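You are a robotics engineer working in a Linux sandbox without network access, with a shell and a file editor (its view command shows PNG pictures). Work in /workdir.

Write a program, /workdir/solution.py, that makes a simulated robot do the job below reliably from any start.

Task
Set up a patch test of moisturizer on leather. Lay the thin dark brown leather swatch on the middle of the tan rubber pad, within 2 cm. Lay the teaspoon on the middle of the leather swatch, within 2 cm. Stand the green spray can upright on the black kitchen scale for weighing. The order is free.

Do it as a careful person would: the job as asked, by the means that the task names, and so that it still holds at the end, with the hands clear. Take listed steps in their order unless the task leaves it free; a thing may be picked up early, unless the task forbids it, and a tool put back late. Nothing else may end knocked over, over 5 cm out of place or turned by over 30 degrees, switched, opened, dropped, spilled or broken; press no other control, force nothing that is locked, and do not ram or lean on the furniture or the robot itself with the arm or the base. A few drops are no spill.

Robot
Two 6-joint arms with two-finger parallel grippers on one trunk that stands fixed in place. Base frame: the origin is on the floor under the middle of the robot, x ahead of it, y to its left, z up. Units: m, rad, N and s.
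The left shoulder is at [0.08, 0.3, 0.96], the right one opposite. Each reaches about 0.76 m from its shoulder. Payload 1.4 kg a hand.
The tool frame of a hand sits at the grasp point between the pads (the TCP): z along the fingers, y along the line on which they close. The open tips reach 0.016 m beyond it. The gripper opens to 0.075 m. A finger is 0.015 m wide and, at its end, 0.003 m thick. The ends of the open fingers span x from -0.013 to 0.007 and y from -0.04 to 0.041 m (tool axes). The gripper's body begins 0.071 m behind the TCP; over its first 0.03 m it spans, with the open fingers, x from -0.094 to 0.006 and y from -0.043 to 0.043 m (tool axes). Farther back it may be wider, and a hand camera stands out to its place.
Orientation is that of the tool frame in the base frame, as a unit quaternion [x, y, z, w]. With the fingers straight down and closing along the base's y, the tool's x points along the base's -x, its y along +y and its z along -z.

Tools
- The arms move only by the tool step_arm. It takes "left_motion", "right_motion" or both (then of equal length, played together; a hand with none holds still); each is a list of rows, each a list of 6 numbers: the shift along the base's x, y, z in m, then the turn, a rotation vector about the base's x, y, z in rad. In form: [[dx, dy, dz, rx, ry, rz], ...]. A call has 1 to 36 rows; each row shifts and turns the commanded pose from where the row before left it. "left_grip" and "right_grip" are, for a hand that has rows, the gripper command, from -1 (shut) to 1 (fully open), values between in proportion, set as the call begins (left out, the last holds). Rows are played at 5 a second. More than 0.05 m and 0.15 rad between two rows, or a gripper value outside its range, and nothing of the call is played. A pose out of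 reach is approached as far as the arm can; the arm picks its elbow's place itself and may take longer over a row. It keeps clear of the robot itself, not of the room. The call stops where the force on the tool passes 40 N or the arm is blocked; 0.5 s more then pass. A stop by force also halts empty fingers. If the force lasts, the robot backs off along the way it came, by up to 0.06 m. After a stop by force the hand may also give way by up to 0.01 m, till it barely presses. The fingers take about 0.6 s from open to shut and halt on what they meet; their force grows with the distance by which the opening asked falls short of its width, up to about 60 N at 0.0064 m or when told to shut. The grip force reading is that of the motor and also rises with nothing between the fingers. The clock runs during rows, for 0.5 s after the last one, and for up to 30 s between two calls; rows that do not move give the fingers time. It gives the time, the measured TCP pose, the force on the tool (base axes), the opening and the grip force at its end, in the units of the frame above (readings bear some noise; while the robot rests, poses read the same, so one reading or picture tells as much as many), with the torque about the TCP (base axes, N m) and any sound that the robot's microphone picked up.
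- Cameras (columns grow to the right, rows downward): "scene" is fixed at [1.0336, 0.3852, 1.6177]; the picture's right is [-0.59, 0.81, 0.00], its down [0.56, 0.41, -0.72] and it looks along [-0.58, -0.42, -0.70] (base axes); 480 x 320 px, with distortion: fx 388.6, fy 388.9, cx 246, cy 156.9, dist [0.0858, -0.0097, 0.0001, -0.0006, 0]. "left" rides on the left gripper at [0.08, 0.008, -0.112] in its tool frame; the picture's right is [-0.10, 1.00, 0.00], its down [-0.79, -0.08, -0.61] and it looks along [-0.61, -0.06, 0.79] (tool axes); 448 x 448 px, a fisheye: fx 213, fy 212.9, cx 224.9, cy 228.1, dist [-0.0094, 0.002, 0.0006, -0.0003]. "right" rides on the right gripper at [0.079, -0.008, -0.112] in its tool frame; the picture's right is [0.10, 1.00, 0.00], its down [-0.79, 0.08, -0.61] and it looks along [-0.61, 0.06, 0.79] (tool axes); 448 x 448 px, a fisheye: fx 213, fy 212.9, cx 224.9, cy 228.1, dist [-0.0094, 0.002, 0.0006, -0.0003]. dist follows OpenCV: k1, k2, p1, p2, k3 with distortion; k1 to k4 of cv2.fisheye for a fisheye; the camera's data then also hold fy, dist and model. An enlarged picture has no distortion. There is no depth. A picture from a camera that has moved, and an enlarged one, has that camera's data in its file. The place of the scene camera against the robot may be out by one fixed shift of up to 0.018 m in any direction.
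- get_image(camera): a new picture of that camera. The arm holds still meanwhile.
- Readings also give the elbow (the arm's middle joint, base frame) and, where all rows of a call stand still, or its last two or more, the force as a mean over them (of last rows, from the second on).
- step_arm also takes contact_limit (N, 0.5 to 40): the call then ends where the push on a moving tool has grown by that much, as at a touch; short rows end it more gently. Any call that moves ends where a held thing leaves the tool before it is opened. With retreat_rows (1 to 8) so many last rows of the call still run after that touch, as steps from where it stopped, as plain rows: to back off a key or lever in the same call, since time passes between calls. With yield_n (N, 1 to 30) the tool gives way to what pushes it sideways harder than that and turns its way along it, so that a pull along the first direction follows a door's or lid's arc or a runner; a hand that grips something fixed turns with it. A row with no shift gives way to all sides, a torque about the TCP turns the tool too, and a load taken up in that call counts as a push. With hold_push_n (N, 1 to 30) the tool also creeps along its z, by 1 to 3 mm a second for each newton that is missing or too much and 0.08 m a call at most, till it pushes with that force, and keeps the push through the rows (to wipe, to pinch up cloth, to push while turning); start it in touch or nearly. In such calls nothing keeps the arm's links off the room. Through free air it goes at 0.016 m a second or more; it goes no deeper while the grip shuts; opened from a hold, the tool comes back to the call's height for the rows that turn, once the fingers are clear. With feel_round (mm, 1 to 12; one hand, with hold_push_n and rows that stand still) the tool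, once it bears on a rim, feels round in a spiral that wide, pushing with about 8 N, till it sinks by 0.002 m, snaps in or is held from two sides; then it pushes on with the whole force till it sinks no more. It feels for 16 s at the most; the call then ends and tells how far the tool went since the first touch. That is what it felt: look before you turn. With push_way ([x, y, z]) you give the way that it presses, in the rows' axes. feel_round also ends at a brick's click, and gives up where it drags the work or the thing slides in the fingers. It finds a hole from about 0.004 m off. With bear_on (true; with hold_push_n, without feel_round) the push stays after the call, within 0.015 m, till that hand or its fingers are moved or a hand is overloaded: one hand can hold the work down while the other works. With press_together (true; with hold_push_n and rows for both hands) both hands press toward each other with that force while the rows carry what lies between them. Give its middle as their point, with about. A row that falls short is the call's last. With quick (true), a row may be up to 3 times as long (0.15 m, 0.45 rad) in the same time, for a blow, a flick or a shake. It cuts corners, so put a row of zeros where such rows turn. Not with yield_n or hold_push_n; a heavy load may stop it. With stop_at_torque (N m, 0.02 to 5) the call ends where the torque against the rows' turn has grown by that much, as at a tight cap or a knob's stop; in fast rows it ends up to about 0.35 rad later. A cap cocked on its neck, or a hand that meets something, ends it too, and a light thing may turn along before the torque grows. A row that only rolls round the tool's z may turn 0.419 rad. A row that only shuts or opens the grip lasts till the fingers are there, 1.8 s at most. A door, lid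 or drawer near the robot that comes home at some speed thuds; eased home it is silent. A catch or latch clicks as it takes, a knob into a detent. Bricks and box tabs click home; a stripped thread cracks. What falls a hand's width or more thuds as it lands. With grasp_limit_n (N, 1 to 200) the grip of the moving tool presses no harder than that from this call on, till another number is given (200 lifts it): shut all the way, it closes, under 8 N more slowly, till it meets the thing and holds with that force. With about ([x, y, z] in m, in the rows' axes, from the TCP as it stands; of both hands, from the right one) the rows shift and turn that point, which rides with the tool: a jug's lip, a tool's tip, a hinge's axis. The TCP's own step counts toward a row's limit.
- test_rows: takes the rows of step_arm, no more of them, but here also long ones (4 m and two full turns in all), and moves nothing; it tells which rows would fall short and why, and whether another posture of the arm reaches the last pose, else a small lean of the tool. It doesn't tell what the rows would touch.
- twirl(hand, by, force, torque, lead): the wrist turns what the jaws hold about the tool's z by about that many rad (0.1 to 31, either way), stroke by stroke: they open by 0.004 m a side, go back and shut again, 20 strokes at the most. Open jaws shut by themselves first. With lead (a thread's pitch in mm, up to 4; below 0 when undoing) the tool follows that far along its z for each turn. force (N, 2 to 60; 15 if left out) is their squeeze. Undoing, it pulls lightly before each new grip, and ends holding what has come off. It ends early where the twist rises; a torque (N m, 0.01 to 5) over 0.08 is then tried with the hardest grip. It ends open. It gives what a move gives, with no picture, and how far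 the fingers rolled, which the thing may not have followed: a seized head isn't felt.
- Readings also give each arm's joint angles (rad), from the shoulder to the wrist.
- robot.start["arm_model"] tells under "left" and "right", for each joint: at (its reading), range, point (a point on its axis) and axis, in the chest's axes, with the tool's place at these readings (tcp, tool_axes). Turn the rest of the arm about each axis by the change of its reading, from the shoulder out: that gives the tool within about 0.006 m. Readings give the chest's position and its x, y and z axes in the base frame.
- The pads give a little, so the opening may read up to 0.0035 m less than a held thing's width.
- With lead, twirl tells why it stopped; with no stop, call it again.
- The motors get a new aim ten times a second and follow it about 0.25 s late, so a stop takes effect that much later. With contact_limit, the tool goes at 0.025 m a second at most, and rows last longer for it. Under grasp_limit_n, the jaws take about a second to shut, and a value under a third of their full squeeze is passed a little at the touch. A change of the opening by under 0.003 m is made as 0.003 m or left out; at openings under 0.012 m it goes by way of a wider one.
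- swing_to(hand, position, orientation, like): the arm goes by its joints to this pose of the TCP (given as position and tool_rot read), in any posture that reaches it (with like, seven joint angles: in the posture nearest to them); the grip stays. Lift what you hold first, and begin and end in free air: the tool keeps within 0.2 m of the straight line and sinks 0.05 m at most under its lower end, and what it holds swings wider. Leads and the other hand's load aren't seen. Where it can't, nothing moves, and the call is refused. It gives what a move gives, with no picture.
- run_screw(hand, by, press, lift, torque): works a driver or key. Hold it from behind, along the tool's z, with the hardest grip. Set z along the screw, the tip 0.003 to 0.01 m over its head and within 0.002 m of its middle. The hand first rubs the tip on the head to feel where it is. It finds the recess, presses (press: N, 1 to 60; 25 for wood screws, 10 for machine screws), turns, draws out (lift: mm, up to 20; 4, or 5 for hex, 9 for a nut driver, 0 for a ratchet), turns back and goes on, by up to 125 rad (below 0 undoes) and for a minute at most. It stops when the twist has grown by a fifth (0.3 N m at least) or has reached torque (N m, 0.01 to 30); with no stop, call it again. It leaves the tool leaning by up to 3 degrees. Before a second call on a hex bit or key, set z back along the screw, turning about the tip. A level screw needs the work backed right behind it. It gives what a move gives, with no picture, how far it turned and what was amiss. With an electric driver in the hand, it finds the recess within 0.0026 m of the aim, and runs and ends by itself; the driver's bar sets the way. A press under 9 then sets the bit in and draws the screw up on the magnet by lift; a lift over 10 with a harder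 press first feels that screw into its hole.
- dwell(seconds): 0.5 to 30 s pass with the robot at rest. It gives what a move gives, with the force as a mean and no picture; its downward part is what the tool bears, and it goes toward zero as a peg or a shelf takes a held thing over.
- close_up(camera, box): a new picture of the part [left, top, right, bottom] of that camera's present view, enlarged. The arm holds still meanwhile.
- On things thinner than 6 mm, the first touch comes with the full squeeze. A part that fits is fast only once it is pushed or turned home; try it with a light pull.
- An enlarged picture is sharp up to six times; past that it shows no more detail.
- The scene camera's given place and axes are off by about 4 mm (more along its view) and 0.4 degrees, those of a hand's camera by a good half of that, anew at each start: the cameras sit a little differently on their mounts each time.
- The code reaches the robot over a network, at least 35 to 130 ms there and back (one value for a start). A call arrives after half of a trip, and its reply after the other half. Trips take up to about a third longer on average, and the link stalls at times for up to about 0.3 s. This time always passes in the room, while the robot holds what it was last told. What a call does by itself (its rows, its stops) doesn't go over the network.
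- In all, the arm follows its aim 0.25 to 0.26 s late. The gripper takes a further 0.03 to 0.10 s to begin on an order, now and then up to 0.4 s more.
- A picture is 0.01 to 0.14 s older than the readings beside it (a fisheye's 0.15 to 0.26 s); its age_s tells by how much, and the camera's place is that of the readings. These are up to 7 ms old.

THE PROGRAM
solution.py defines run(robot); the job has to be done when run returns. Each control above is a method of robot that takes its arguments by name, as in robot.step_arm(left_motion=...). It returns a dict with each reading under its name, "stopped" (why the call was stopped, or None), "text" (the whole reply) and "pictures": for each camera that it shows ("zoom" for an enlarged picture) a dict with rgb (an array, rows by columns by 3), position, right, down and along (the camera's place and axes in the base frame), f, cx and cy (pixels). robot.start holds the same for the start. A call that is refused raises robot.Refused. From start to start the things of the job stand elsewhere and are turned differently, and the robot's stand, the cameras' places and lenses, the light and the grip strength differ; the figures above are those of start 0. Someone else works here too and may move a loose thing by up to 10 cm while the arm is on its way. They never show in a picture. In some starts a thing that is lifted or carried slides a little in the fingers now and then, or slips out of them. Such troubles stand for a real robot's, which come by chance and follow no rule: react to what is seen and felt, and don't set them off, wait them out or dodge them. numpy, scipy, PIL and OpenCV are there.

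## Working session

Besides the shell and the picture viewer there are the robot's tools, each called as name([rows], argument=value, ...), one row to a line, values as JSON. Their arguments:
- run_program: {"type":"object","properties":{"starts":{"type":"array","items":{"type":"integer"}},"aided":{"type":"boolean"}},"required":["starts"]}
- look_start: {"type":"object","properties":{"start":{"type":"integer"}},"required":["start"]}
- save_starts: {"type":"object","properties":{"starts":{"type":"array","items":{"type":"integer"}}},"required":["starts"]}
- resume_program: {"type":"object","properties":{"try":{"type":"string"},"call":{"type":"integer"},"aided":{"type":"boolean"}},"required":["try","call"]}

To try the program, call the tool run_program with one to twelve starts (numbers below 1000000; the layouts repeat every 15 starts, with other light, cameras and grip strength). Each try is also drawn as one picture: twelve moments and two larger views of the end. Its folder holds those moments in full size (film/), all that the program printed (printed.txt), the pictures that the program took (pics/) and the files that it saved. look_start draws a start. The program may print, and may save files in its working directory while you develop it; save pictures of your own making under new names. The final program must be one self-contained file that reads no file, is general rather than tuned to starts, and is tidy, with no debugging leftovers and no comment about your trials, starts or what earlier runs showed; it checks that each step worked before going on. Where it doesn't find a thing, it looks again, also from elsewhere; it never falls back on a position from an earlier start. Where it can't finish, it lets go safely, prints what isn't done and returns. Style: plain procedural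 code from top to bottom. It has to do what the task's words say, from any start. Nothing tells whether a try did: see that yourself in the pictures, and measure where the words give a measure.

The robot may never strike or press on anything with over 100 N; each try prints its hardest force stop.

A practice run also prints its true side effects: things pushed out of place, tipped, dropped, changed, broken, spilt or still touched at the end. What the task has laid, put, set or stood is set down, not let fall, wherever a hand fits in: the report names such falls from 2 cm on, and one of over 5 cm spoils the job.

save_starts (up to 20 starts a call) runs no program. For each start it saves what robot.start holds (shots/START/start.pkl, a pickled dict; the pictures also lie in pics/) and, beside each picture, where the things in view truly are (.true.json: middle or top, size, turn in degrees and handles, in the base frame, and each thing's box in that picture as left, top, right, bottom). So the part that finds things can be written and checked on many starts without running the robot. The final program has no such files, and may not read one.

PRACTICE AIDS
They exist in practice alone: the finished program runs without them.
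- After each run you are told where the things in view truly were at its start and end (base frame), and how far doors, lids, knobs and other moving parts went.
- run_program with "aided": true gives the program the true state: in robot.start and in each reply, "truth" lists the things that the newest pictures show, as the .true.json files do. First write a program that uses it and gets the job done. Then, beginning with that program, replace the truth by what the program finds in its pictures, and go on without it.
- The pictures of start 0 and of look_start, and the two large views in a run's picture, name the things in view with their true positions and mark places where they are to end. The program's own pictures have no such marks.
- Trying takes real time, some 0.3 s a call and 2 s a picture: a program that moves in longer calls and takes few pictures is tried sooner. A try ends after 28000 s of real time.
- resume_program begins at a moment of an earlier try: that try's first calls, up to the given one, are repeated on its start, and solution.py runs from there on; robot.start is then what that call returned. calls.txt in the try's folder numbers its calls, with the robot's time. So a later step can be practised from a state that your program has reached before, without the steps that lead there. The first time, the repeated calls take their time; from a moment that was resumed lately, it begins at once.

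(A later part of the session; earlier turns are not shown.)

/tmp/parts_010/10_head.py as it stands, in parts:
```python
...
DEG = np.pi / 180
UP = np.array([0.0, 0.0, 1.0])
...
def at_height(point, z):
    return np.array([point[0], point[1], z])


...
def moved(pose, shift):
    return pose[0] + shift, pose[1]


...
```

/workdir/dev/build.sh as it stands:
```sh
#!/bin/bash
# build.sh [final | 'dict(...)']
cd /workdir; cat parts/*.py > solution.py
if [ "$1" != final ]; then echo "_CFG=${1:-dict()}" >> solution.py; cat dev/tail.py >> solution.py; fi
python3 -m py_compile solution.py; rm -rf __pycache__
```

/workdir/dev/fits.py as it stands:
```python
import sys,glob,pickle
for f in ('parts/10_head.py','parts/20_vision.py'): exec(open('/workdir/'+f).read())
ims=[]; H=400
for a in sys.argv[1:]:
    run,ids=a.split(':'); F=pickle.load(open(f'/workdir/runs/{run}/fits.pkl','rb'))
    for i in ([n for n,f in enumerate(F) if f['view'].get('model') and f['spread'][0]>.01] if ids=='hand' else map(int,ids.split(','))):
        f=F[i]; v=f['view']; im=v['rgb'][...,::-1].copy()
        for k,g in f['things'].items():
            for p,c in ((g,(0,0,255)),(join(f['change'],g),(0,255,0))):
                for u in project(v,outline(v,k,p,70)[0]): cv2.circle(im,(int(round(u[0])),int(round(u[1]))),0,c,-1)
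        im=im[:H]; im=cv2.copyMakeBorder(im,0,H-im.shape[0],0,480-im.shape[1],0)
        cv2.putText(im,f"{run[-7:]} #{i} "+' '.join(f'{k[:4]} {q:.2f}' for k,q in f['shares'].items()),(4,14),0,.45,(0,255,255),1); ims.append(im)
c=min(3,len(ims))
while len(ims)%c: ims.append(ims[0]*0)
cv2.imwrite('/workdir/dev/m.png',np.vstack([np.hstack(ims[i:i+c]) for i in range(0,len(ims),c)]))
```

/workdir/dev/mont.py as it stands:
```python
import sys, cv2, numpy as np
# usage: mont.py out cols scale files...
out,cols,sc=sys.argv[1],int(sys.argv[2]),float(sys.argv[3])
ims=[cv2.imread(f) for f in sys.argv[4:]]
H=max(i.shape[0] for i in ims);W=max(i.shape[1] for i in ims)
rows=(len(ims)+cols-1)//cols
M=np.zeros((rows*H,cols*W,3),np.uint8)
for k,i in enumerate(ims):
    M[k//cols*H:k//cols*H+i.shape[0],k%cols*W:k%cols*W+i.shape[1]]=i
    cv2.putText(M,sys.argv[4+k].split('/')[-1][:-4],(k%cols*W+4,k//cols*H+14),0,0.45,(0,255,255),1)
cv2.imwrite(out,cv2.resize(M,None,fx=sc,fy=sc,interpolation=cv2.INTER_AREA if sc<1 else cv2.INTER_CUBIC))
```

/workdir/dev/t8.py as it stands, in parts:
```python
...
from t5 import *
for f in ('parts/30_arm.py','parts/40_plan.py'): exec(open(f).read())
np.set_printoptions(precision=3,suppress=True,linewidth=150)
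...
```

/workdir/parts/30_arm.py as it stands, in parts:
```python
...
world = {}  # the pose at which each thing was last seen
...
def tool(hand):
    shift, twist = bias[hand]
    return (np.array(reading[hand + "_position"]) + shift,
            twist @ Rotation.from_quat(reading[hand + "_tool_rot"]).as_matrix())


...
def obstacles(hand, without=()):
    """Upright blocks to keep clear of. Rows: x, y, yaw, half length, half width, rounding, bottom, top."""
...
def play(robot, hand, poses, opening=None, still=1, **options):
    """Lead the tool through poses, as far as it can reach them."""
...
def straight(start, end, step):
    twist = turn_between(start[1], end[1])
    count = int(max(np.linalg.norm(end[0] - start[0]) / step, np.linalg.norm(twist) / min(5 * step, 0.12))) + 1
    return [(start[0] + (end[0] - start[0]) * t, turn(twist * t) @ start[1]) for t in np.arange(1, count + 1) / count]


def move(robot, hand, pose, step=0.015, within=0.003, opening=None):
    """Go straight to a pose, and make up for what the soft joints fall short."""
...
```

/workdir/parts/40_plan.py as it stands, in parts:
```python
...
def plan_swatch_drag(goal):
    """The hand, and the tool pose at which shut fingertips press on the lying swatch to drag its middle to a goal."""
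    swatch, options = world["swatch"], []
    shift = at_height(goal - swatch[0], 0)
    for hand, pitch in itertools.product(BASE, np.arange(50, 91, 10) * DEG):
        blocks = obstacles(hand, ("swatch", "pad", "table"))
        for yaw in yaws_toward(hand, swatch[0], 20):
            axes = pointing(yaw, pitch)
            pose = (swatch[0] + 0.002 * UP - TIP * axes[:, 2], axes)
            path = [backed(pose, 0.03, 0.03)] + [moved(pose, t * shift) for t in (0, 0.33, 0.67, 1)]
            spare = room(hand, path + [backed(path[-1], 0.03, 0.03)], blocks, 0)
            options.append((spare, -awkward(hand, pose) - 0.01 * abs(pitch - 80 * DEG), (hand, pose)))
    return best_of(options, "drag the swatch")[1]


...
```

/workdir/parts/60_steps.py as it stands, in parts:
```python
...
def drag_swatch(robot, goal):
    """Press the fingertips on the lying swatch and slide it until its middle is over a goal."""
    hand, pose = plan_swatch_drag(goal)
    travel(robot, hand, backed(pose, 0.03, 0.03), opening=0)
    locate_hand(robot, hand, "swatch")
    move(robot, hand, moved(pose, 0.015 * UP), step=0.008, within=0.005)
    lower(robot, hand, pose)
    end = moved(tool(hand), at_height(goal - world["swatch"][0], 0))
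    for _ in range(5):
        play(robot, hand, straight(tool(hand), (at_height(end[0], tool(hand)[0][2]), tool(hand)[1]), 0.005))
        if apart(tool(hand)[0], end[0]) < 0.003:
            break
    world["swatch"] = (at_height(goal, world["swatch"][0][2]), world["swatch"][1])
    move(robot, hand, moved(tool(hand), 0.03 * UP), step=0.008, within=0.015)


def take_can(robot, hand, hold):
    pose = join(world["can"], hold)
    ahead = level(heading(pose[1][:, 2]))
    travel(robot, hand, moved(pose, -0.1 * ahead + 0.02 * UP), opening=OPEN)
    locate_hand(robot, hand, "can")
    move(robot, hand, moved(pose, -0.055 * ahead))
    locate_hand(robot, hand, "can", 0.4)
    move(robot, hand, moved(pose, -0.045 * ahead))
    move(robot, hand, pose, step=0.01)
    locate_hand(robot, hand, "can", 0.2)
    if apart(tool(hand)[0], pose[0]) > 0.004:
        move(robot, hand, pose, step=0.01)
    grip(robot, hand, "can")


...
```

```bash
cd /workdir && d=$(ls -d runs/*_start9 | tail -1); echo $d; grep "EXP\|PRINT" $d/log.txt | cut -c1-150
```

```text
runs/014_start9
EXP 72 0 (-1, 0) finger [-22 -1 0] swatch [-10 0 0] cmd 48 [6.0, 0.4, 4.0]
EXP    after lift [-10 0 0] pad ([0.512, 0.235, 0.92], -67.0, 0, [0.914, 0.926])
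EXP 72 0.03 (1, 0) finger [23 -1 -0] swatch [17 -1 -1] cmd 84 [-6.9, 0.2, 12.7]
EXP    after lift [22 -2 0] pad ([0.512, 0.235, 0.92], -67.0, 0, [0.914, 0.926])
EXP 50 0 (-1, 0) finger [-23 0 -0] swatch [-3 0 0] cmd 36 [8.5, -0.1, 1.9]
EXP    after lift [-3 0 0] pad ([0.512, 0.235, 0.92], -67.0, 0, [0.914, 0.926])
EXP 50 0.03 (1, 0) finger [25 -0 -0] swatch [0 0 0] cmd 24 [-4.2, -0.1, 5.0]
EXP    after lift [-1 0 0] pad ([0.512, 0.235, 0.92], -67.0, 0, [0.914, 0.926])
EXP 72 0 (0, 1) finger [4 26 -0] swatch [2 11 0] cmd 36 [6.4, -1.6, 4.3]
EXP    after lift [2 11 0] pad ([0.512, 0.235, 0.92], -67.0, 0, [0.914, 0.926])
EXP 72 0.03 (0, -1) finger [6 -26 0] swatch [5 -17 0] cmd 60 [-7.4, 7.0, 7.9]
EXP    after lift [5 -18 0] pad ([0.512, 0.235, 0.92], -67.0, 0, [0.914, 0.926])
EXP 50 0.03 (0, 1) finger [6 23 -0] swatch [0 0 0] cmd 24 [3.1, 0.3, 6.2]
EXP    after lift [0 0 0] pad ([0.512, 0.235, 0.92], -67.0, 0, [0.914, 0.926])
EXP 50 0 (0, -1) finger [1 -30 0] swatch [1 -8 0] cmd 36 [-6.5, 3.5, 1.0]
EXP    after lift [1 -8 0] pad ([0.513, 0.235, 0.92], -67.0, 0, [0.914, 0.926])
```

```bash
cd /workdir && python3 - <<'E'
def sub(f,a,b,n=1):
    s=open(f).read(); assert s.count(a)>=1,(f,a); open(f,'w').write(s.replace(a,b) if n==0 else s.replace(a,b,n))
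A,P,F,S='parts/30_arm.py','parts/40_plan.py','parts/50_find.py','parts/60_steps.py'
s=open(S).read(); i=s.index('    end = moved(tool(hand), at_height(goal'); j=s.index('def take_can(')
open(S,'w').write(s[:i]+'''    play(robot, hand, straight(tool(hand), moved(tool(hand), -0.025 * UP), 0.01))
    start, asked = tool(hand)[0], np.zeros(3)
    end = start + 1.2 * at_height(goal - world["swatch"][0], 0)
    for _ in range(10):
        rest = at_height(end - tool(hand)[0], 0)
        if np.linalg.norm(rest) < 0.004 or np.linalg.norm(asked - (tool(hand)[0] - start)) > 0.07:
            break
        play(robot, hand, straight(tool(hand), moved(tool(hand), rest), 0.006))
        asked += rest
    world["swatch"] = (at_height(goal, world["swatch"][0][2]), world["swatch"][1])
    play(robot, hand, straight(tool(hand), moved(tool(hand), at_height(tool(hand)[0] - start - asked, 0)), 0.015))
    move(robot, hand, moved(tool(hand), 0.03 * UP), within=0.015)


'''+s[j:])
sub(P,'np.arange(50, 91, 10) * DEG):\n        blocks = obstacles(hand, ("swatch", "pad", "table"))','np.arange(50, 91, 5) * DEG):\n        blocks = obstacles(hand, ("swatch", "pad", "table"))')
sub(P,'- 0.01 * abs(pitch - 80 * DEG), (hand, pose)','+ 0.06 * pitch, (hand, pose)')
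E
dev/build.sh "dict(stop=['can'],drop=['swatch'])"
```

```text
(no output)
```

run_program(starts=[0,2,3,5,7,11,12,14], aided=true)

```text
start 0: the program ran to its end; ended at 57 s after 53 calls; force stops 0; side effects: none; picture: runs/015_start0/film.png
truly, at the start (base frame, m): dry leather swatch middle [0.61, -0.07, 1.01], turned -90.0 degrees; silicone swatch pad middle [0.522, 0.104, 0.92], turned 172.0 degrees; teaspoon middle [0.616, 0.264, 0.921], turned 0.0 degrees; aloe moisturizer spray middle [0.666, -0.235, 1.009], turned 87.0 degrees; kitchen scale pan top [0.744, -0.032, 0.932], turned 0.0 degrees; cotton bud pot middle [0.61, -0.07, 0.961], turned -90.0 degrees; aloe spray collar middle [0.666, -0.235, 1.111], turned to 0.0 degrees (shut 0.0, open 35.0); aloe spray button middle [0.666, -0.235, 1.126], slid to -0.0 (shut 0.0, open 0.004); kitchen scale middle [0.744, -0.05, 0.923], turned 0.0 degrees; kitchen scale tare button middle [0.799, -0.136, 0.933], slid to -0.0 (shut 0.0, open 0.002)
truly, at the end (base frame, m): dry leather swatch middle [0.523, 0.102, 0.927], turned -70.0 degrees; silicone swatch pad middle [0.522, 0.104, 0.92], turned 172.0 degrees; teaspoon middle [0.616, 0.264, 0.921], turned 0.0 degrees; aloe moisturizer spray middle [0.666, -0.235, 1.009], turned 87.0 degrees; kitchen scale pan top [0.744, -0.032, 0.932], turned 0.0 degrees; aloe spray collar middle [0.666, -0.235, 1.111], turned to 0.0 degrees (shut 0.0, open 35.0); aloe spray button middle [0.666, -0.235, 1.126], slid to -0.0 (shut 0.0, open 0.004); cotton bud pot middle [0.61, -0.07, 0.962], turned -90.0 degrees
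truly, parts that move: aloe spray collar turns from 0 (shut) to 35 (open) degrees: 0 at the start, 0 to 0 on the way, 0 at the end; aloe spray button slides from 0 (shut) to 4 (open) mm: -0 at the start, -0 to -0 on the way, -0 at the end; kitchen scale tare button slides from 0 (shut) to 2 (open) mm: -0 at the start, -0 to -0 on the way, -0 at the end
the left arm was stopped: test drop

start 2: the program ran to its end; ended at 55 s after 50 calls; force stops 0; side effects: none; picture: runs/015_start2/film.png
truly, at the start (base frame, m): dry leather swatch middle [0.46, -0.12, 1.01], turned -90.0 degrees; silicone swatch pad middle [0.466, 0.029, 0.92], turned 97.0 degrees; teaspoon middle [0.442, 0.189, 0.921], turned 0.0 degrees; aloe moisturizer spray middle [0.473, -0.283, 1.009], turned -141.0 degrees; kitchen scale pan top [0.68, -0.135, 0.932], turned 0.0 degrees; aloe spray collar middle [0.473, -0.283, 1.111], turned to 0.0 degrees (shut 0.0, open 35.0); aloe spray button middle [0.473, -0.283, 1.126], slid to -0.0 (shut 0.0, open 0.004); envelope middle [0.695, 0.335, 0.914], its own corners [[0.605, 0.43, 0.914], [0.687, 0.204, 0.917], [0.785, 0.24, 0.917], [0.703, 0.466, 0.914]], 100% lying open; cotton bud pot middle [0.46, -0.12, 0.961], turned -90.0 degrees
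truly, at the end (base frame, m): dry leather swatch middle [0.465, 0.028, 0.927], turned -77.0 degrees; silicone swatch pad middle [0.466, 0.029, 0.92], turned 97.0 degrees; teaspoon middle [0.442, 0.189, 0.921], turned 0.0 degrees; aloe moisturizer spray middle [0.473, -0.283, 1.009], turned -141.0 degrees; kitchen scale pan top [0.68, -0.135, 0.932], turned 0.0 degrees; aloe spray collar middle [0.473, -0.283, 1.111], turned to 0.0 degrees (shut 0.0, open 35.0); aloe spray button middle [0.473, -0.283, 1.126], slid to -0.0 (shut 0.0, open 0.004); cotton bud pot middle [0.46, -0.12, 0.962], turned -90.0 degrees; envelope middle [0.695, 0.335, 0.914], its own corners [[0.605, 0.43, 0.914], [0.687, 0.204, 0.917], [0.785, 0.24, 0.917], [0.703, 0.466, 0.914]], 100% lying open
truly, parts that move: aloe spray collar turns from 0 (shut) to 35 (open) degrees: 0 at the start, 0 to 0 on the way, 0 at the end; aloe spray button slides from 0 (shut) to 4 (open) mm: -0 at the start, -0 to -0 on the way, -0 at the end; kitchen scale tare button slides from 0 (shut) to 2 (open) mm: -0 at the start, -0 to -0 on the way, -0 at the end
the left arm was stopped: test drop

start 3: the program ran to its end; ended at 75 s after 59 calls; force stops 0; side effects: none; picture: runs/015_start3/film.png
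truly, at the start (base frame, m): dry leather swatch middle [0.61, -0.07, 1.01], turned -90.0 degrees; silicone swatch pad middle [0.54, 0.117, 0.92], turned -82.0 degrees; teaspoon middle [0.561, 0.407, 0.921], turned 0.0 degrees; aloe moisturizer spray middle [0.561, -0.272, 1.009], turned 38.0 degrees; kitchen scale pan top [0.751, -0.032, 0.932], turned 0.0 degrees; aloe spray collar middle [0.561, -0.272, 1.111], turned to 0.0 degrees (shut 0.0, open 35.0); aloe spray button middle [0.561, -0.272, 1.126], slid to -0.0 (shut 0.0, open 0.004); cotton bud pot middle [0.61, -0.07, 0.961], turned -90.0 degrees
truly, at the end (base frame, m): dry leather swatch middle [0.543, 0.114, 0.927], turned -79.0 degrees; silicone swatch pad middle [0.54, 0.117, 0.92], turned -82.0 degrees; teaspoon middle [0.561, 0.407, 0.921], turned 0.0 degrees; aloe moisturizer spray middle [0.561, -0.272, 1.009], turned 38.0 degrees; kitchen scale pan top [0.751, -0.032, 0.932], turned 0.0 degrees; aloe spray collar middle [0.561, -0.272, 1.111], turned to 0.0 degrees (shut 0.0, open 35.0); aloe spray button middle [0.561, -0.272, 1.126], slid to -0.0 (shut 0.0, open 0.004)
truly, parts that move: aloe spray collar turns from 0 (shut) to 35 (open) degrees: 0 at the start, 0 to 0 on the way, 0 at the end; aloe spray button slides from 0 (shut) to 4 (open) mm: -0 at the start, -0 to -0 on the way, -0 at the end; kitchen scale tare button slides from 0 (shut) to 2 (open) mm: -0 at the start, -0 to -0 on the way, -0 at the end
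the right arm was stopped: test drop

start 5: the program ran to its end; ended at 54 s after 54 calls; force stops 0; side effects: none; picture: runs/015_start5/film.png
truly, at the start (base frame, m): dry leather swatch middle [0.46, -0.12, 1.01], turned -90.0 degrees; silicone swatch pad middle [0.384, 0.105, 0.92], turned -99.0 degrees; teaspoon middle [0.438, 0.38, 0.921], turned 0.0 degrees; aloe moisturizer spray middle [0.522, -0.343, 1.009], turned -174.0 degrees; kitchen scale pan top [0.646, -0.082, 0.932], turned 0.0 degrees; aloe spray collar middle [0.522, -0.343, 1.111], turned to 0.0 degrees (shut 0.0, open 35.0); aloe spray button middle [0.522, -0.343, 1.126], slid to -0.0 (shut 0.0, open 0.004); envelope middle [0.695, 0.335, 0.914], its own corners [[0.605, 0.43, 0.914], [0.687, 0.204, 0.917], [0.785, 0.24, 0.917], [0.703, 0.466, 0.914]], 100% lying open; cotton bud pot middle [0.46, -0.12, 0.961], turned -90.0 degrees
truly, at the end (base frame, m): dry leather swatch middle [0.385, 0.106, 0.927], turned -95.0 degrees; silicone swatch pad middle [0.384, 0.105, 0.92], turned -99.0 degrees; teaspoon middle [0.438, 0.38, 0.921], turned 0.0 degrees; aloe moisturizer spray middle [0.522, -0.343, 1.009], turned -174.0 degrees; kitchen scale pan top [0.646, -0.082, 0.932], turned 0.0 degrees; aloe spray collar middle [0.522, -0.343, 1.111], turned to 0.0 degrees (shut 0.0, open 35.0); aloe spray button middle [0.522, -0.343, 1.126], slid to -0.0 (shut 0.0, open 0.004); cotton bud pot middle [0.46, -0.12, 0.962], turned -90.0 degrees; envelope middle [0.695, 0.335, 0.914], its own corners [[0.605, 0.43, 0.914], [0.687, 0.204, 0.917], [0.785, 0.24, 0.917], [0.703, 0.466, 0.914]], 100% lying open
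truly, parts that move: aloe spray collar turns from 0 (shut) to 35 (open) degrees: 0 at the start, 0 to 0 on the way, 0 at the end; aloe spray button slides from 0 (shut) to 4 (open) mm: -0 at the start, -0 to -0 on the way, -0 at the end; kitchen scale tare button slides from 0 (shut) to 2 (open) mm: -0 at the start, -0 to -0 on the way, -0 at the end
the left arm was stopped: test drop

start 7: the program ran to its end; ended at 61 s after 53 calls; force stops 0; side effects: none; picture: runs/015_start7/film.png
truly, at the start (base frame, m): dry leather swatch middle [0.61, -0.27, 1.01], turned -90.0 degrees; silicone swatch pad middle [0.549, -0.07, 0.92], turned 80.0 degrees; teaspoon middle [0.561, 0.15, 0.921], turned 0.0 degrees; aloe moisturizer spray middle [0.612, -0.43, 1.009], turned 142.0 degrees; kitchen scale pan top [0.83, -0.186, 0.932], turned 0.0 degrees; cotton bud pot middle [0.61, -0.27, 0.961], turned -90.0 degrees; aloe spray collar middle [0.612, -0.43, 1.111], turned to 0.0 degrees (shut 0.0, open 35.0); aloe spray button middle [0.612, -0.43, 1.126], slid to -0.0 (shut 0.0, open 0.004); kitchen scale middle [0.83, -0.204, 0.923], turned 0.0 degrees
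truly, at the end (base frame, m): dry leather swatch middle [0.55, -0.069, 0.927], turned -89.0 degrees; silicone swatch pad middle [0.549, -0.07, 0.92], turned 80.0 degrees; teaspoon middle [0.561, 0.15, 0.921], turned 0.0 degrees; aloe moisturizer spray middle [0.612, -0.43, 1.009], turned 142.0 degrees; kitchen scale pan top [0.83, -0.186, 0.932], turned 0.0 degrees; aloe spray collar middle [0.612, -0.43, 1.111], turned to 0.0 degrees (shut 0.0, open 35.0); aloe spray button middle [0.612, -0.43, 1.126], slid to -0.0 (shut 0.0, open 0.004); cotton bud pot middle [0.61, -0.27, 0.962], turned -90.0 degrees
truly, parts that move: aloe spray collar turns from 0 (shut) to 35 (open) degrees: 0 at the start, 0 to 0 on the way, 0 at the end; aloe spray button slides from 0 (shut) to 4 (open) mm: -0 at the start, -0 to -0 on the way, -0 at the end; kitchen scale tare button slides from 0 (shut) to 2 (open) mm: -0 at the start, -0 to -0 on the way, -0 at the end
the left arm was stopped: test drop

start 11: the program ran to its end; ended at 70 s after 65 calls; force stops 0; side effects: none; picture: runs/015_start11/film.png
truly, at the start (base frame, m): dry leather swatch middle [0.61, -0.17, 1.01], turned -90.0 degrees; silicone swatch pad middle [0.552, 0.13, 0.92], turned 92.0 degrees; teaspoon middle [0.526, 0.309, 0.921], turned 0.0 degrees; aloe moisturizer spray middle [0.559, -0.279, 1.009], turned 1.0 degrees; kitchen scale pan top [0.796, -0.132, 0.932], turned 0.0 degrees; cotton bud pot middle [0.61, -0.17, 0.961], turned -90.0 degrees; aloe spray collar middle [0.559, -0.279, 1.111], turned to 0.0 degrees (shut 0.0, open 35.0); aloe spray button middle [0.559, -0.279, 1.126], slid to -0.0 (shut 0.0, open 0.004); envelope middle [0.845, 0.285, 0.914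], its own corners [[0.755, 0.38, 0.914], [0.837, 0.154, 0.917], [0.935, 0.19, 0.917], [0.853, 0.416, 0.914]], 100% lying open
truly, at the end (base frame, m): dry leather swatch middle [0.555, 0.139, 0.927], turned -81.0 degrees; silicone swatch pad middle [0.552, 0.13, 0.92], turned 92.0 degrees; teaspoon middle [0.526, 0.309, 0.921], turned 0.0 degrees; aloe moisturizer spray middle [0.559, -0.279, 1.009], turned 1.0 degrees; kitchen scale pan top [0.796, -0.132, 0.932], turned 0.0 degrees; aloe spray collar middle [0.559, -0.279, 1.111], turned to 0.0 degrees (shut 0.0, open 35.0); aloe spray button middle [0.559, -0.279, 1.126], slid to -0.0 (shut 0.0, open 0.004); cotton bud pot middle [0.61, -0.17, 0.962], turned -90.0 degrees
truly, parts that move: aloe spray collar turns from 0 (shut) to 35 (open) degrees: 0 at the start, 0 to 0 on the way, 0 at the end; aloe spray button slides from 0 (shut) to 4 (open) mm: -0 at the start, -0 to -0 on the way, -0 at the end; kitchen scale tare button slides from 0 (shut) to 2 (open) mm: -0 at the start, -0 to -0 on the way, -0 at the end
no way to drag the swatch
the left arm was stopped: test drop

start 12: the program ran to its end; ended at 165 s after 141 calls; force stops 0; side effects: dry leather swatch was let fall 4 cm into its place; picture: runs/015_start12/film.png
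truly, at the start (base frame, m): dry leather swatch middle [0.61, -0.07, 1.01], turned -90.0 degrees; silicone swatch pad middle [0.54, 0.207, 0.92], turned 152.0 degrees; teaspoon middle [0.588, 0.42, 0.921], turned 0.0 degrees; aloe moisturizer spray middle [0.646, -0.329, 1.009], turned 152.0 degrees; kitchen scale pan top [0.761, -0.032, 0.932], turned 0.0 degrees; cotton bud pot middle [0.61, -0.07, 0.961], turned -90.0 degrees; aloe spray collar middle [0.646, -0.329, 1.111], turned to 0.0 degrees (shut 0.0, open 35.0); aloe spray button middle [0.646, -0.329, 1.126], slid to -0.0 (shut 0.0, open 0.004); kitchen scale middle [0.761, -0.05, 0.923], turned 0.0 degrees
truly, at the end (base frame, m): dry leather swatch middle [0.55, 0.198, 0.927], turned -64.0 degrees; silicone swatch pad middle [0.54, 0.207, 0.92], turned 152.0 degrees; teaspoon middle [0.588, 0.42, 0.921], turned 0.0 degrees; aloe moisturizer spray middle [0.646, -0.329, 1.009], turned 152.0 degrees; kitchen scale pan top [0.761, -0.032, 0.932], turned 0.0 degrees; aloe spray collar middle [0.646, -0.329, 1.111], turned to 0.0 degrees (shut 0.0, open 35.0); aloe spray button middle [0.646, -0.329, 1.126], slid to -0.0 (shut 0.0, open 0.004); cotton bud pot middle [0.61, -0.07, 0.962], turned -90.0 degrees
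truly, parts that move: aloe spray collar turns from 0 (shut) to 35 (open) degrees: 0 at the start, 0 to 0 on the way, 0 at the end; aloe spray button slides from 0 (shut) to 4 (open) mm: -0 at the start, -0 to -0 on the way, -0 at the end; kitchen scale tare button slides from 0 (shut) to 2 (open) mm: -0 at the start, -0 to -0 on the way, -0 at the end
the swatch has slipped out of the left hand

start 14: the program ran to its end; ended at 52 s after 75 calls; force stops 0; side effects: none; picture: runs/015_start14/film.png
truly, at the start (base frame, m): dry leather swatch middle [0.46, -0.22, 1.01], turned -90.0 degrees; silicone swatch pad middle [0.466, -0.006, 0.92], turned 126.0 degrees; teaspoon middle [0.483, 0.19, 0.921], turned 0.0 degrees; aloe moisturizer spray middle [0.444, -0.46, 1.009], turned 70.0 degrees; kitchen scale pan top [0.68, -0.231, 0.932], turned 0.0 degrees; aloe spray collar middle [0.444, -0.46, 1.111], turned to 0.0 degrees (shut 0.0, open 35.0); aloe spray button middle [0.444, -0.46, 1.126], slid to -0.0 (shut 0.0, open 0.004); cotton bud pot middle [0.46, -0.22, 0.961], turned -90.0 degrees; envelope middle [0.695, 0.235, 0.914], its own corners [[0.605, 0.33, 0.914], [0.687, 0.104, 0.917], [0.785, 0.14, 0.917], [0.703, 0.366, 0.914]], 100% lying open
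truly, at the end (base frame, m): dry leather swatch middle [0.46, -0.22, 1.01], turned -90.0 degrees; silicone swatch pad middle [0.466, -0.006, 0.92], turned 126.0 degrees; teaspoon middle [0.483, 0.19, 0.921], turned 0.0 degrees; aloe moisturizer spray middle [0.444, -0.46, 1.009], turned 70.0 degrees; kitchen scale pan top [0.68, -0.231, 0.932], turned 0.0 degrees; aloe spray collar middle [0.444, -0.46, 1.111], turned to 0.0 degrees (shut 0.0, open 35.0); aloe spray button middle [0.444, -0.46, 1.126], slid to -0.0 (shut 0.0, open 0.004); cotton bud pot middle [0.46, -0.22, 0.961], turned -90.0 degrees; kitchen scale middle [0.68, -0.249, 0.923], turned 0.0 degrees; envelope middle [0.695, 0.235, 0.914], its own corners [[0.605, 0.33, 0.914], [0.687, 0.104, 0.917], [0.785, 0.14, 0.917], [0.703, 0.366, 0.914]], 100% lying open
truly, parts that move: aloe spray collar turns from 0 (shut) to 35 (open) degrees: 0 at the start, 0 to 0 on the way, 0 at the end; aloe spray button slides from 0 (shut) to 4 (open) mm: -0 at the start, -0 to -0 on the way, -0 at the end; kitchen scale tare button slides from 0 (shut) to 2 (open) mm: -0 at the start, -0 to -0 on the way, -0 at the end
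the right hand does not see the swatch where it should be
the right hand does not see the swatch where it should be
the right hand does not see the swatch where it should be
the right hand does not see the swatch where it should be
the right hand does not see the swatch where it should be
the right hand does not see the swatch where it should be
the right hand does not see the swatch where it should be
```

```bash
cd /workdir && for s in 11 12; do echo == $s; grep "JOB\|PRINT\|DROP\|TRUE swatch" runs/015_start$s/log.txt | cut -c1-150 | awk '/TRUE/{l=$0;next}{if(l)print l;l="";print}'; done; grep "JOB\|hand " runs/015_start14/log.txt | head -5 | cut -c1-170; python3 dev/fits.py 015_start14:8,9; python3 dev/mont.py dev/m1.png 2 1 $(ls runs/015_start14/pics/*scene.png | head -1) $(ls runs/015_start11/pics/*scene.png | head -1)
```

```text
== 11
    TRUE swatch [0.61, -0.17, 1.01] -90.0 0 [1.009, 1.011]
JOB swatch {'pad': '[559 148 914]', 'scale': '[804 -135 914]', 'swatch': '[635 -93 914]', 'can': '[568 -266 914]', 'spoon': '[532 320 914]'}
PRINT no way to drag the swatch
JOB swatch {'pad': '[559 148 914]', 'scale': '[804 -135 914]', 'swatch': '[618 -157 1009]', 'can': '[568 -266 914]', 'spoon': '[532 320 914]', 'pot': 
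    TRUE swatch [0.612, -0.172, 1.053] -90.0 1 [1.051, 1.055]
DROP swatch 17 27
    TRUE swatch [0.618, 0.184, 1.034] -69.0 6 [1.023, 1.046]
PRINT the left arm was stopped: test drop
    TRUE swatch [0.555, 0.139, 0.927] -81.0 0 [0.926, 0.928]
JOB can {'pad': '[559 148 914]', 'scale': '[804 -135 914]', 'swatch': '[562 150 926]', 'can': '[568 -266 914]', 'spoon': '[532 320 914]', 'pot': '[618
== 12
    TRUE swatch [0.61, -0.07, 1.01] -90.0 0 [1.009, 1.011]
JOB swatch {'pad': '[532 195 914]', 'scale': '[753 -65 914]', 'swatch': '[602 -84 1009]', 'pot': '[602 -84 914]', 'can': '[639 -344 914]', 'spoon': '[
    TRUE swatch [0.61, -0.072, 1.05] -90.0 1 [1.048, 1.052]
DROP swatch 14 18
    TRUE swatch [0.558, 0.172, 0.927] -64.0 0 [0.926, 0.928]
PRINT the swatch has slipped out of the left hand
JOB swatch {'pad': '[532 195 914]', 'scale': '[753 -65 914]', 'swatch': '[550 160 926]', 'pot': '[602 -84 914]', 'can': '[639 -344 914]', 'spoon': '[5
    TRUE swatch [0.555, 0.183, 0.927] -64.0 0 [0.926, 0.928]
JOB swatch {'pad': '[532 195 914]', 'scale': '[753 -65 914]', 'swatch': '[547 171 926]', 'pot': '[602 -84 914]', 'can': '[639 -344 914]', 'spoon': '[5
    TRUE swatch [0.553, 0.189, 0.927] -64.0 0 [0.926, 0.928]
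JOB swatch {'pad': '[532 195 914]', 'scale': '[753 -65 914]', 'swatch': '[545 177 926]', 'pot': '[602 -84 914]', 'can': '[639 -344 914]', 'spoon': '[5
    TRUE swatch [0.551, 0.194, 0.927] -64.0 0 [0.926, 0.928]
JOB swatch {'pad': '[532 195 914]', 'scale': '[753 -65 914]', 'swatch': '[543 182 926]', 'pot': '[602 -84 914]', 'can': '[639 -344 914]', 'spoon': '[5
    TRUE swatch [0.55, 0.198, 0.927] -64.0 0 [0.926, 0.928]
JOB can {'pad': '[532 195 914]', 'scale': '[753 -65 914]', 'swatch': '[542 185 926]', 'pot': '[602 -84 914]', 'can': '[639 -344 914]', 'spoon': '[581 
JOB swatch {'pad': '[481 -4 914]', 'scale': '[694 -245 914]', 'swatch': '[421 -325 914]', 'can': '[461 -451 914]', 'spoon': '[498 190 914]'}
  fit#6 hand drag_swatch>locate_hand pad=0.40 scale=0.37 swatch=0.01 can=0.86 spoon=0.75 at [282 -379 1070] d=[-7 -8 13] rot=[-2.5  3.2  0.5]
  fit#7 hand drag_swatch>locate_hand swatch=0.00 at [406 -338 918] d=[0 0 0] rot=[ 0. -0. -0.]
PRINT the right hand does not see the swatch where it should be
JOB swatch {'pad': '[481 -4 914]', 'scale': '[694 -245 914]', 'swatch': '[420 -325 914]', 'can': '[461 -451 914]', 'spoon': '[498 190 914]'}
```

View /workdir/dev/m.png

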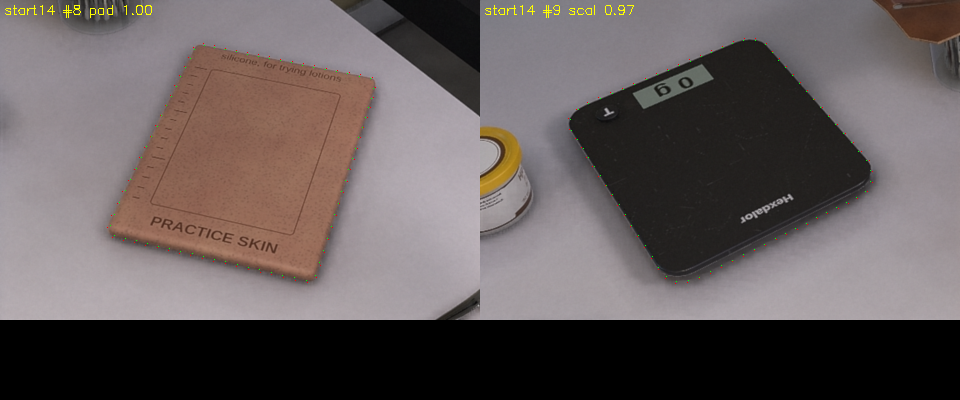

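```bash
cd /workdir && grep "swatch=" runs/015_start14/log.txt | head -7 | cut -c1-150; grep "swatch=" runs/015_start11/log.txt | head -8 | cut -c1-150; python3 dev/fits.py 015_start14:2,3 015_start11:2; cat dev/t5.py
```

```text
  fit#2 zoom survey>find>measure swatch=0.69 at [432 -303 932] d=[6 9 4] rot=[ 0.   0.  -0.3]
  fit#3 zoom survey>find>measure swatch=0.67 at [434 -301 934] d=[2 2 2] rot=[0.  0.  0.5]
  fit#6 hand drag_swatch>locate_hand pad=0.40 scale=0.37 swatch=0.01 can=0.86 spoon=0.75 at [282 -379 1070] d=[-7 -8 13] rot=[-2.5  3.2  0.5]
  fit#7 hand drag_swatch>locate_hand swatch=0.00 at [406 -338 918] d=[0 0 0] rot=[ 0. -0. -0.]
  fit#10 zoom survey>find>measure swatch=0.65 at [428 -310 926] d=[7 15 12] rot=[0.  0.  0.2]
  fit#11 zoom survey>find>measure swatch=0.66 at [432 -304 932] d=[4 6 6] rot=[0.  0.  0.3]
  fit#14 hand drag_swatch>locate_hand pad=0.50 scale=0.41 swatch=0.01 can=0.79 spoon=0.75 at [275 -377 1071] d=[-9 -6 15] rot=[-2.8  3.   0.3]
  fit#2 zoom survey>find>measure swatch=0.60 at [634 -101 928] d=[14 6 -4] rot=[0.  0.  2.1]
  fit#3 zoom survey>find>measure swatch=0.56 at [634 -101 927] d=[0 1 -1] rot=[0.  0.  0.1]
  fit#8 zoom survey>find>measure swatch=0.58 at [634 -98 923] d=[-1 -5 9] rot=[0.  0.  0.2]
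  fit#9 zoom survey>find>measure swatch=0.56 at [634 -99 924] d=[-0 -1 2] rot=[0.  0.  0.1]
  fit#10 zoom survey>find>measure swatch=0.74 at [619 -151 1000] d=[1 1 -3] rot=[0.  0.  2.3]
  fit#11 zoom survey>find>measure swatch=0.86 at [619 -150 997] d=[0 1 -3] rot=[0.  0.  0.6]
  fit#14 zoom take_swatch>confirm>measure swatch=0.85 at [619 -150 999] d=[1 6 -10] rot=[ 0.  0. -0.]
  fit#15 zoom take_swatch>confirm>measure swatch=0.73 at [619 -151 999] d=[0 -0 0] rot=[ 0.   0.  -0.4]
import glob
for f in ('parts/10_head.py','parts/20_vision.py'): exec(open(f).read())
import pickle,json,time
NAME={'pad':'silicone swatch pad','swatch':'dry leather swatch','can':'aloe moisturizer spray','scale':'kitchen scale pan','spoon':'teaspoon'}
def truth(T,k):
    t=T[NAME[k]]
    if k=='scale': return np.array(t['top'])+[0,-.018,-.018],turn(t['yaw']*DEG*UP)
    return at_height(t['centre'],t['foot_top_z'][0]),turn((t['yaw']+(90 if k=='swatch' else 0))*DEG*UP)
if __name__=='__main__':
  res={k:[] for k in NAME}
  for i in range(55):
    v=develop(pickle.load(open(f'shots/{i}/start.pkl','rb'))['pictures']['scene'])
    T={t['name']:t for t in json.load(open(f'shots/{i}/pics/000_scene.true.json'))['things']}
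    for k in NAME:
        p=truth(T,k); C=candidates(v,k,p[0][2]); d=[apart(c[1][0],p[0]) for c in C]
        j=int(np.argmin(d)); oth=max(c[0] for n,c in enumerate(C) if n!=j)
        res[k].append((C[j][0],oth,d[j]))
        if j or d[j]>0.035: print(i,k,[round(c[0],2) for c in C],np.round(d,3))
  for k,r in res.items(): print(k,np.percentile(r,[0,10,50,90,100],axis=0).T.round(3).tolist())
```

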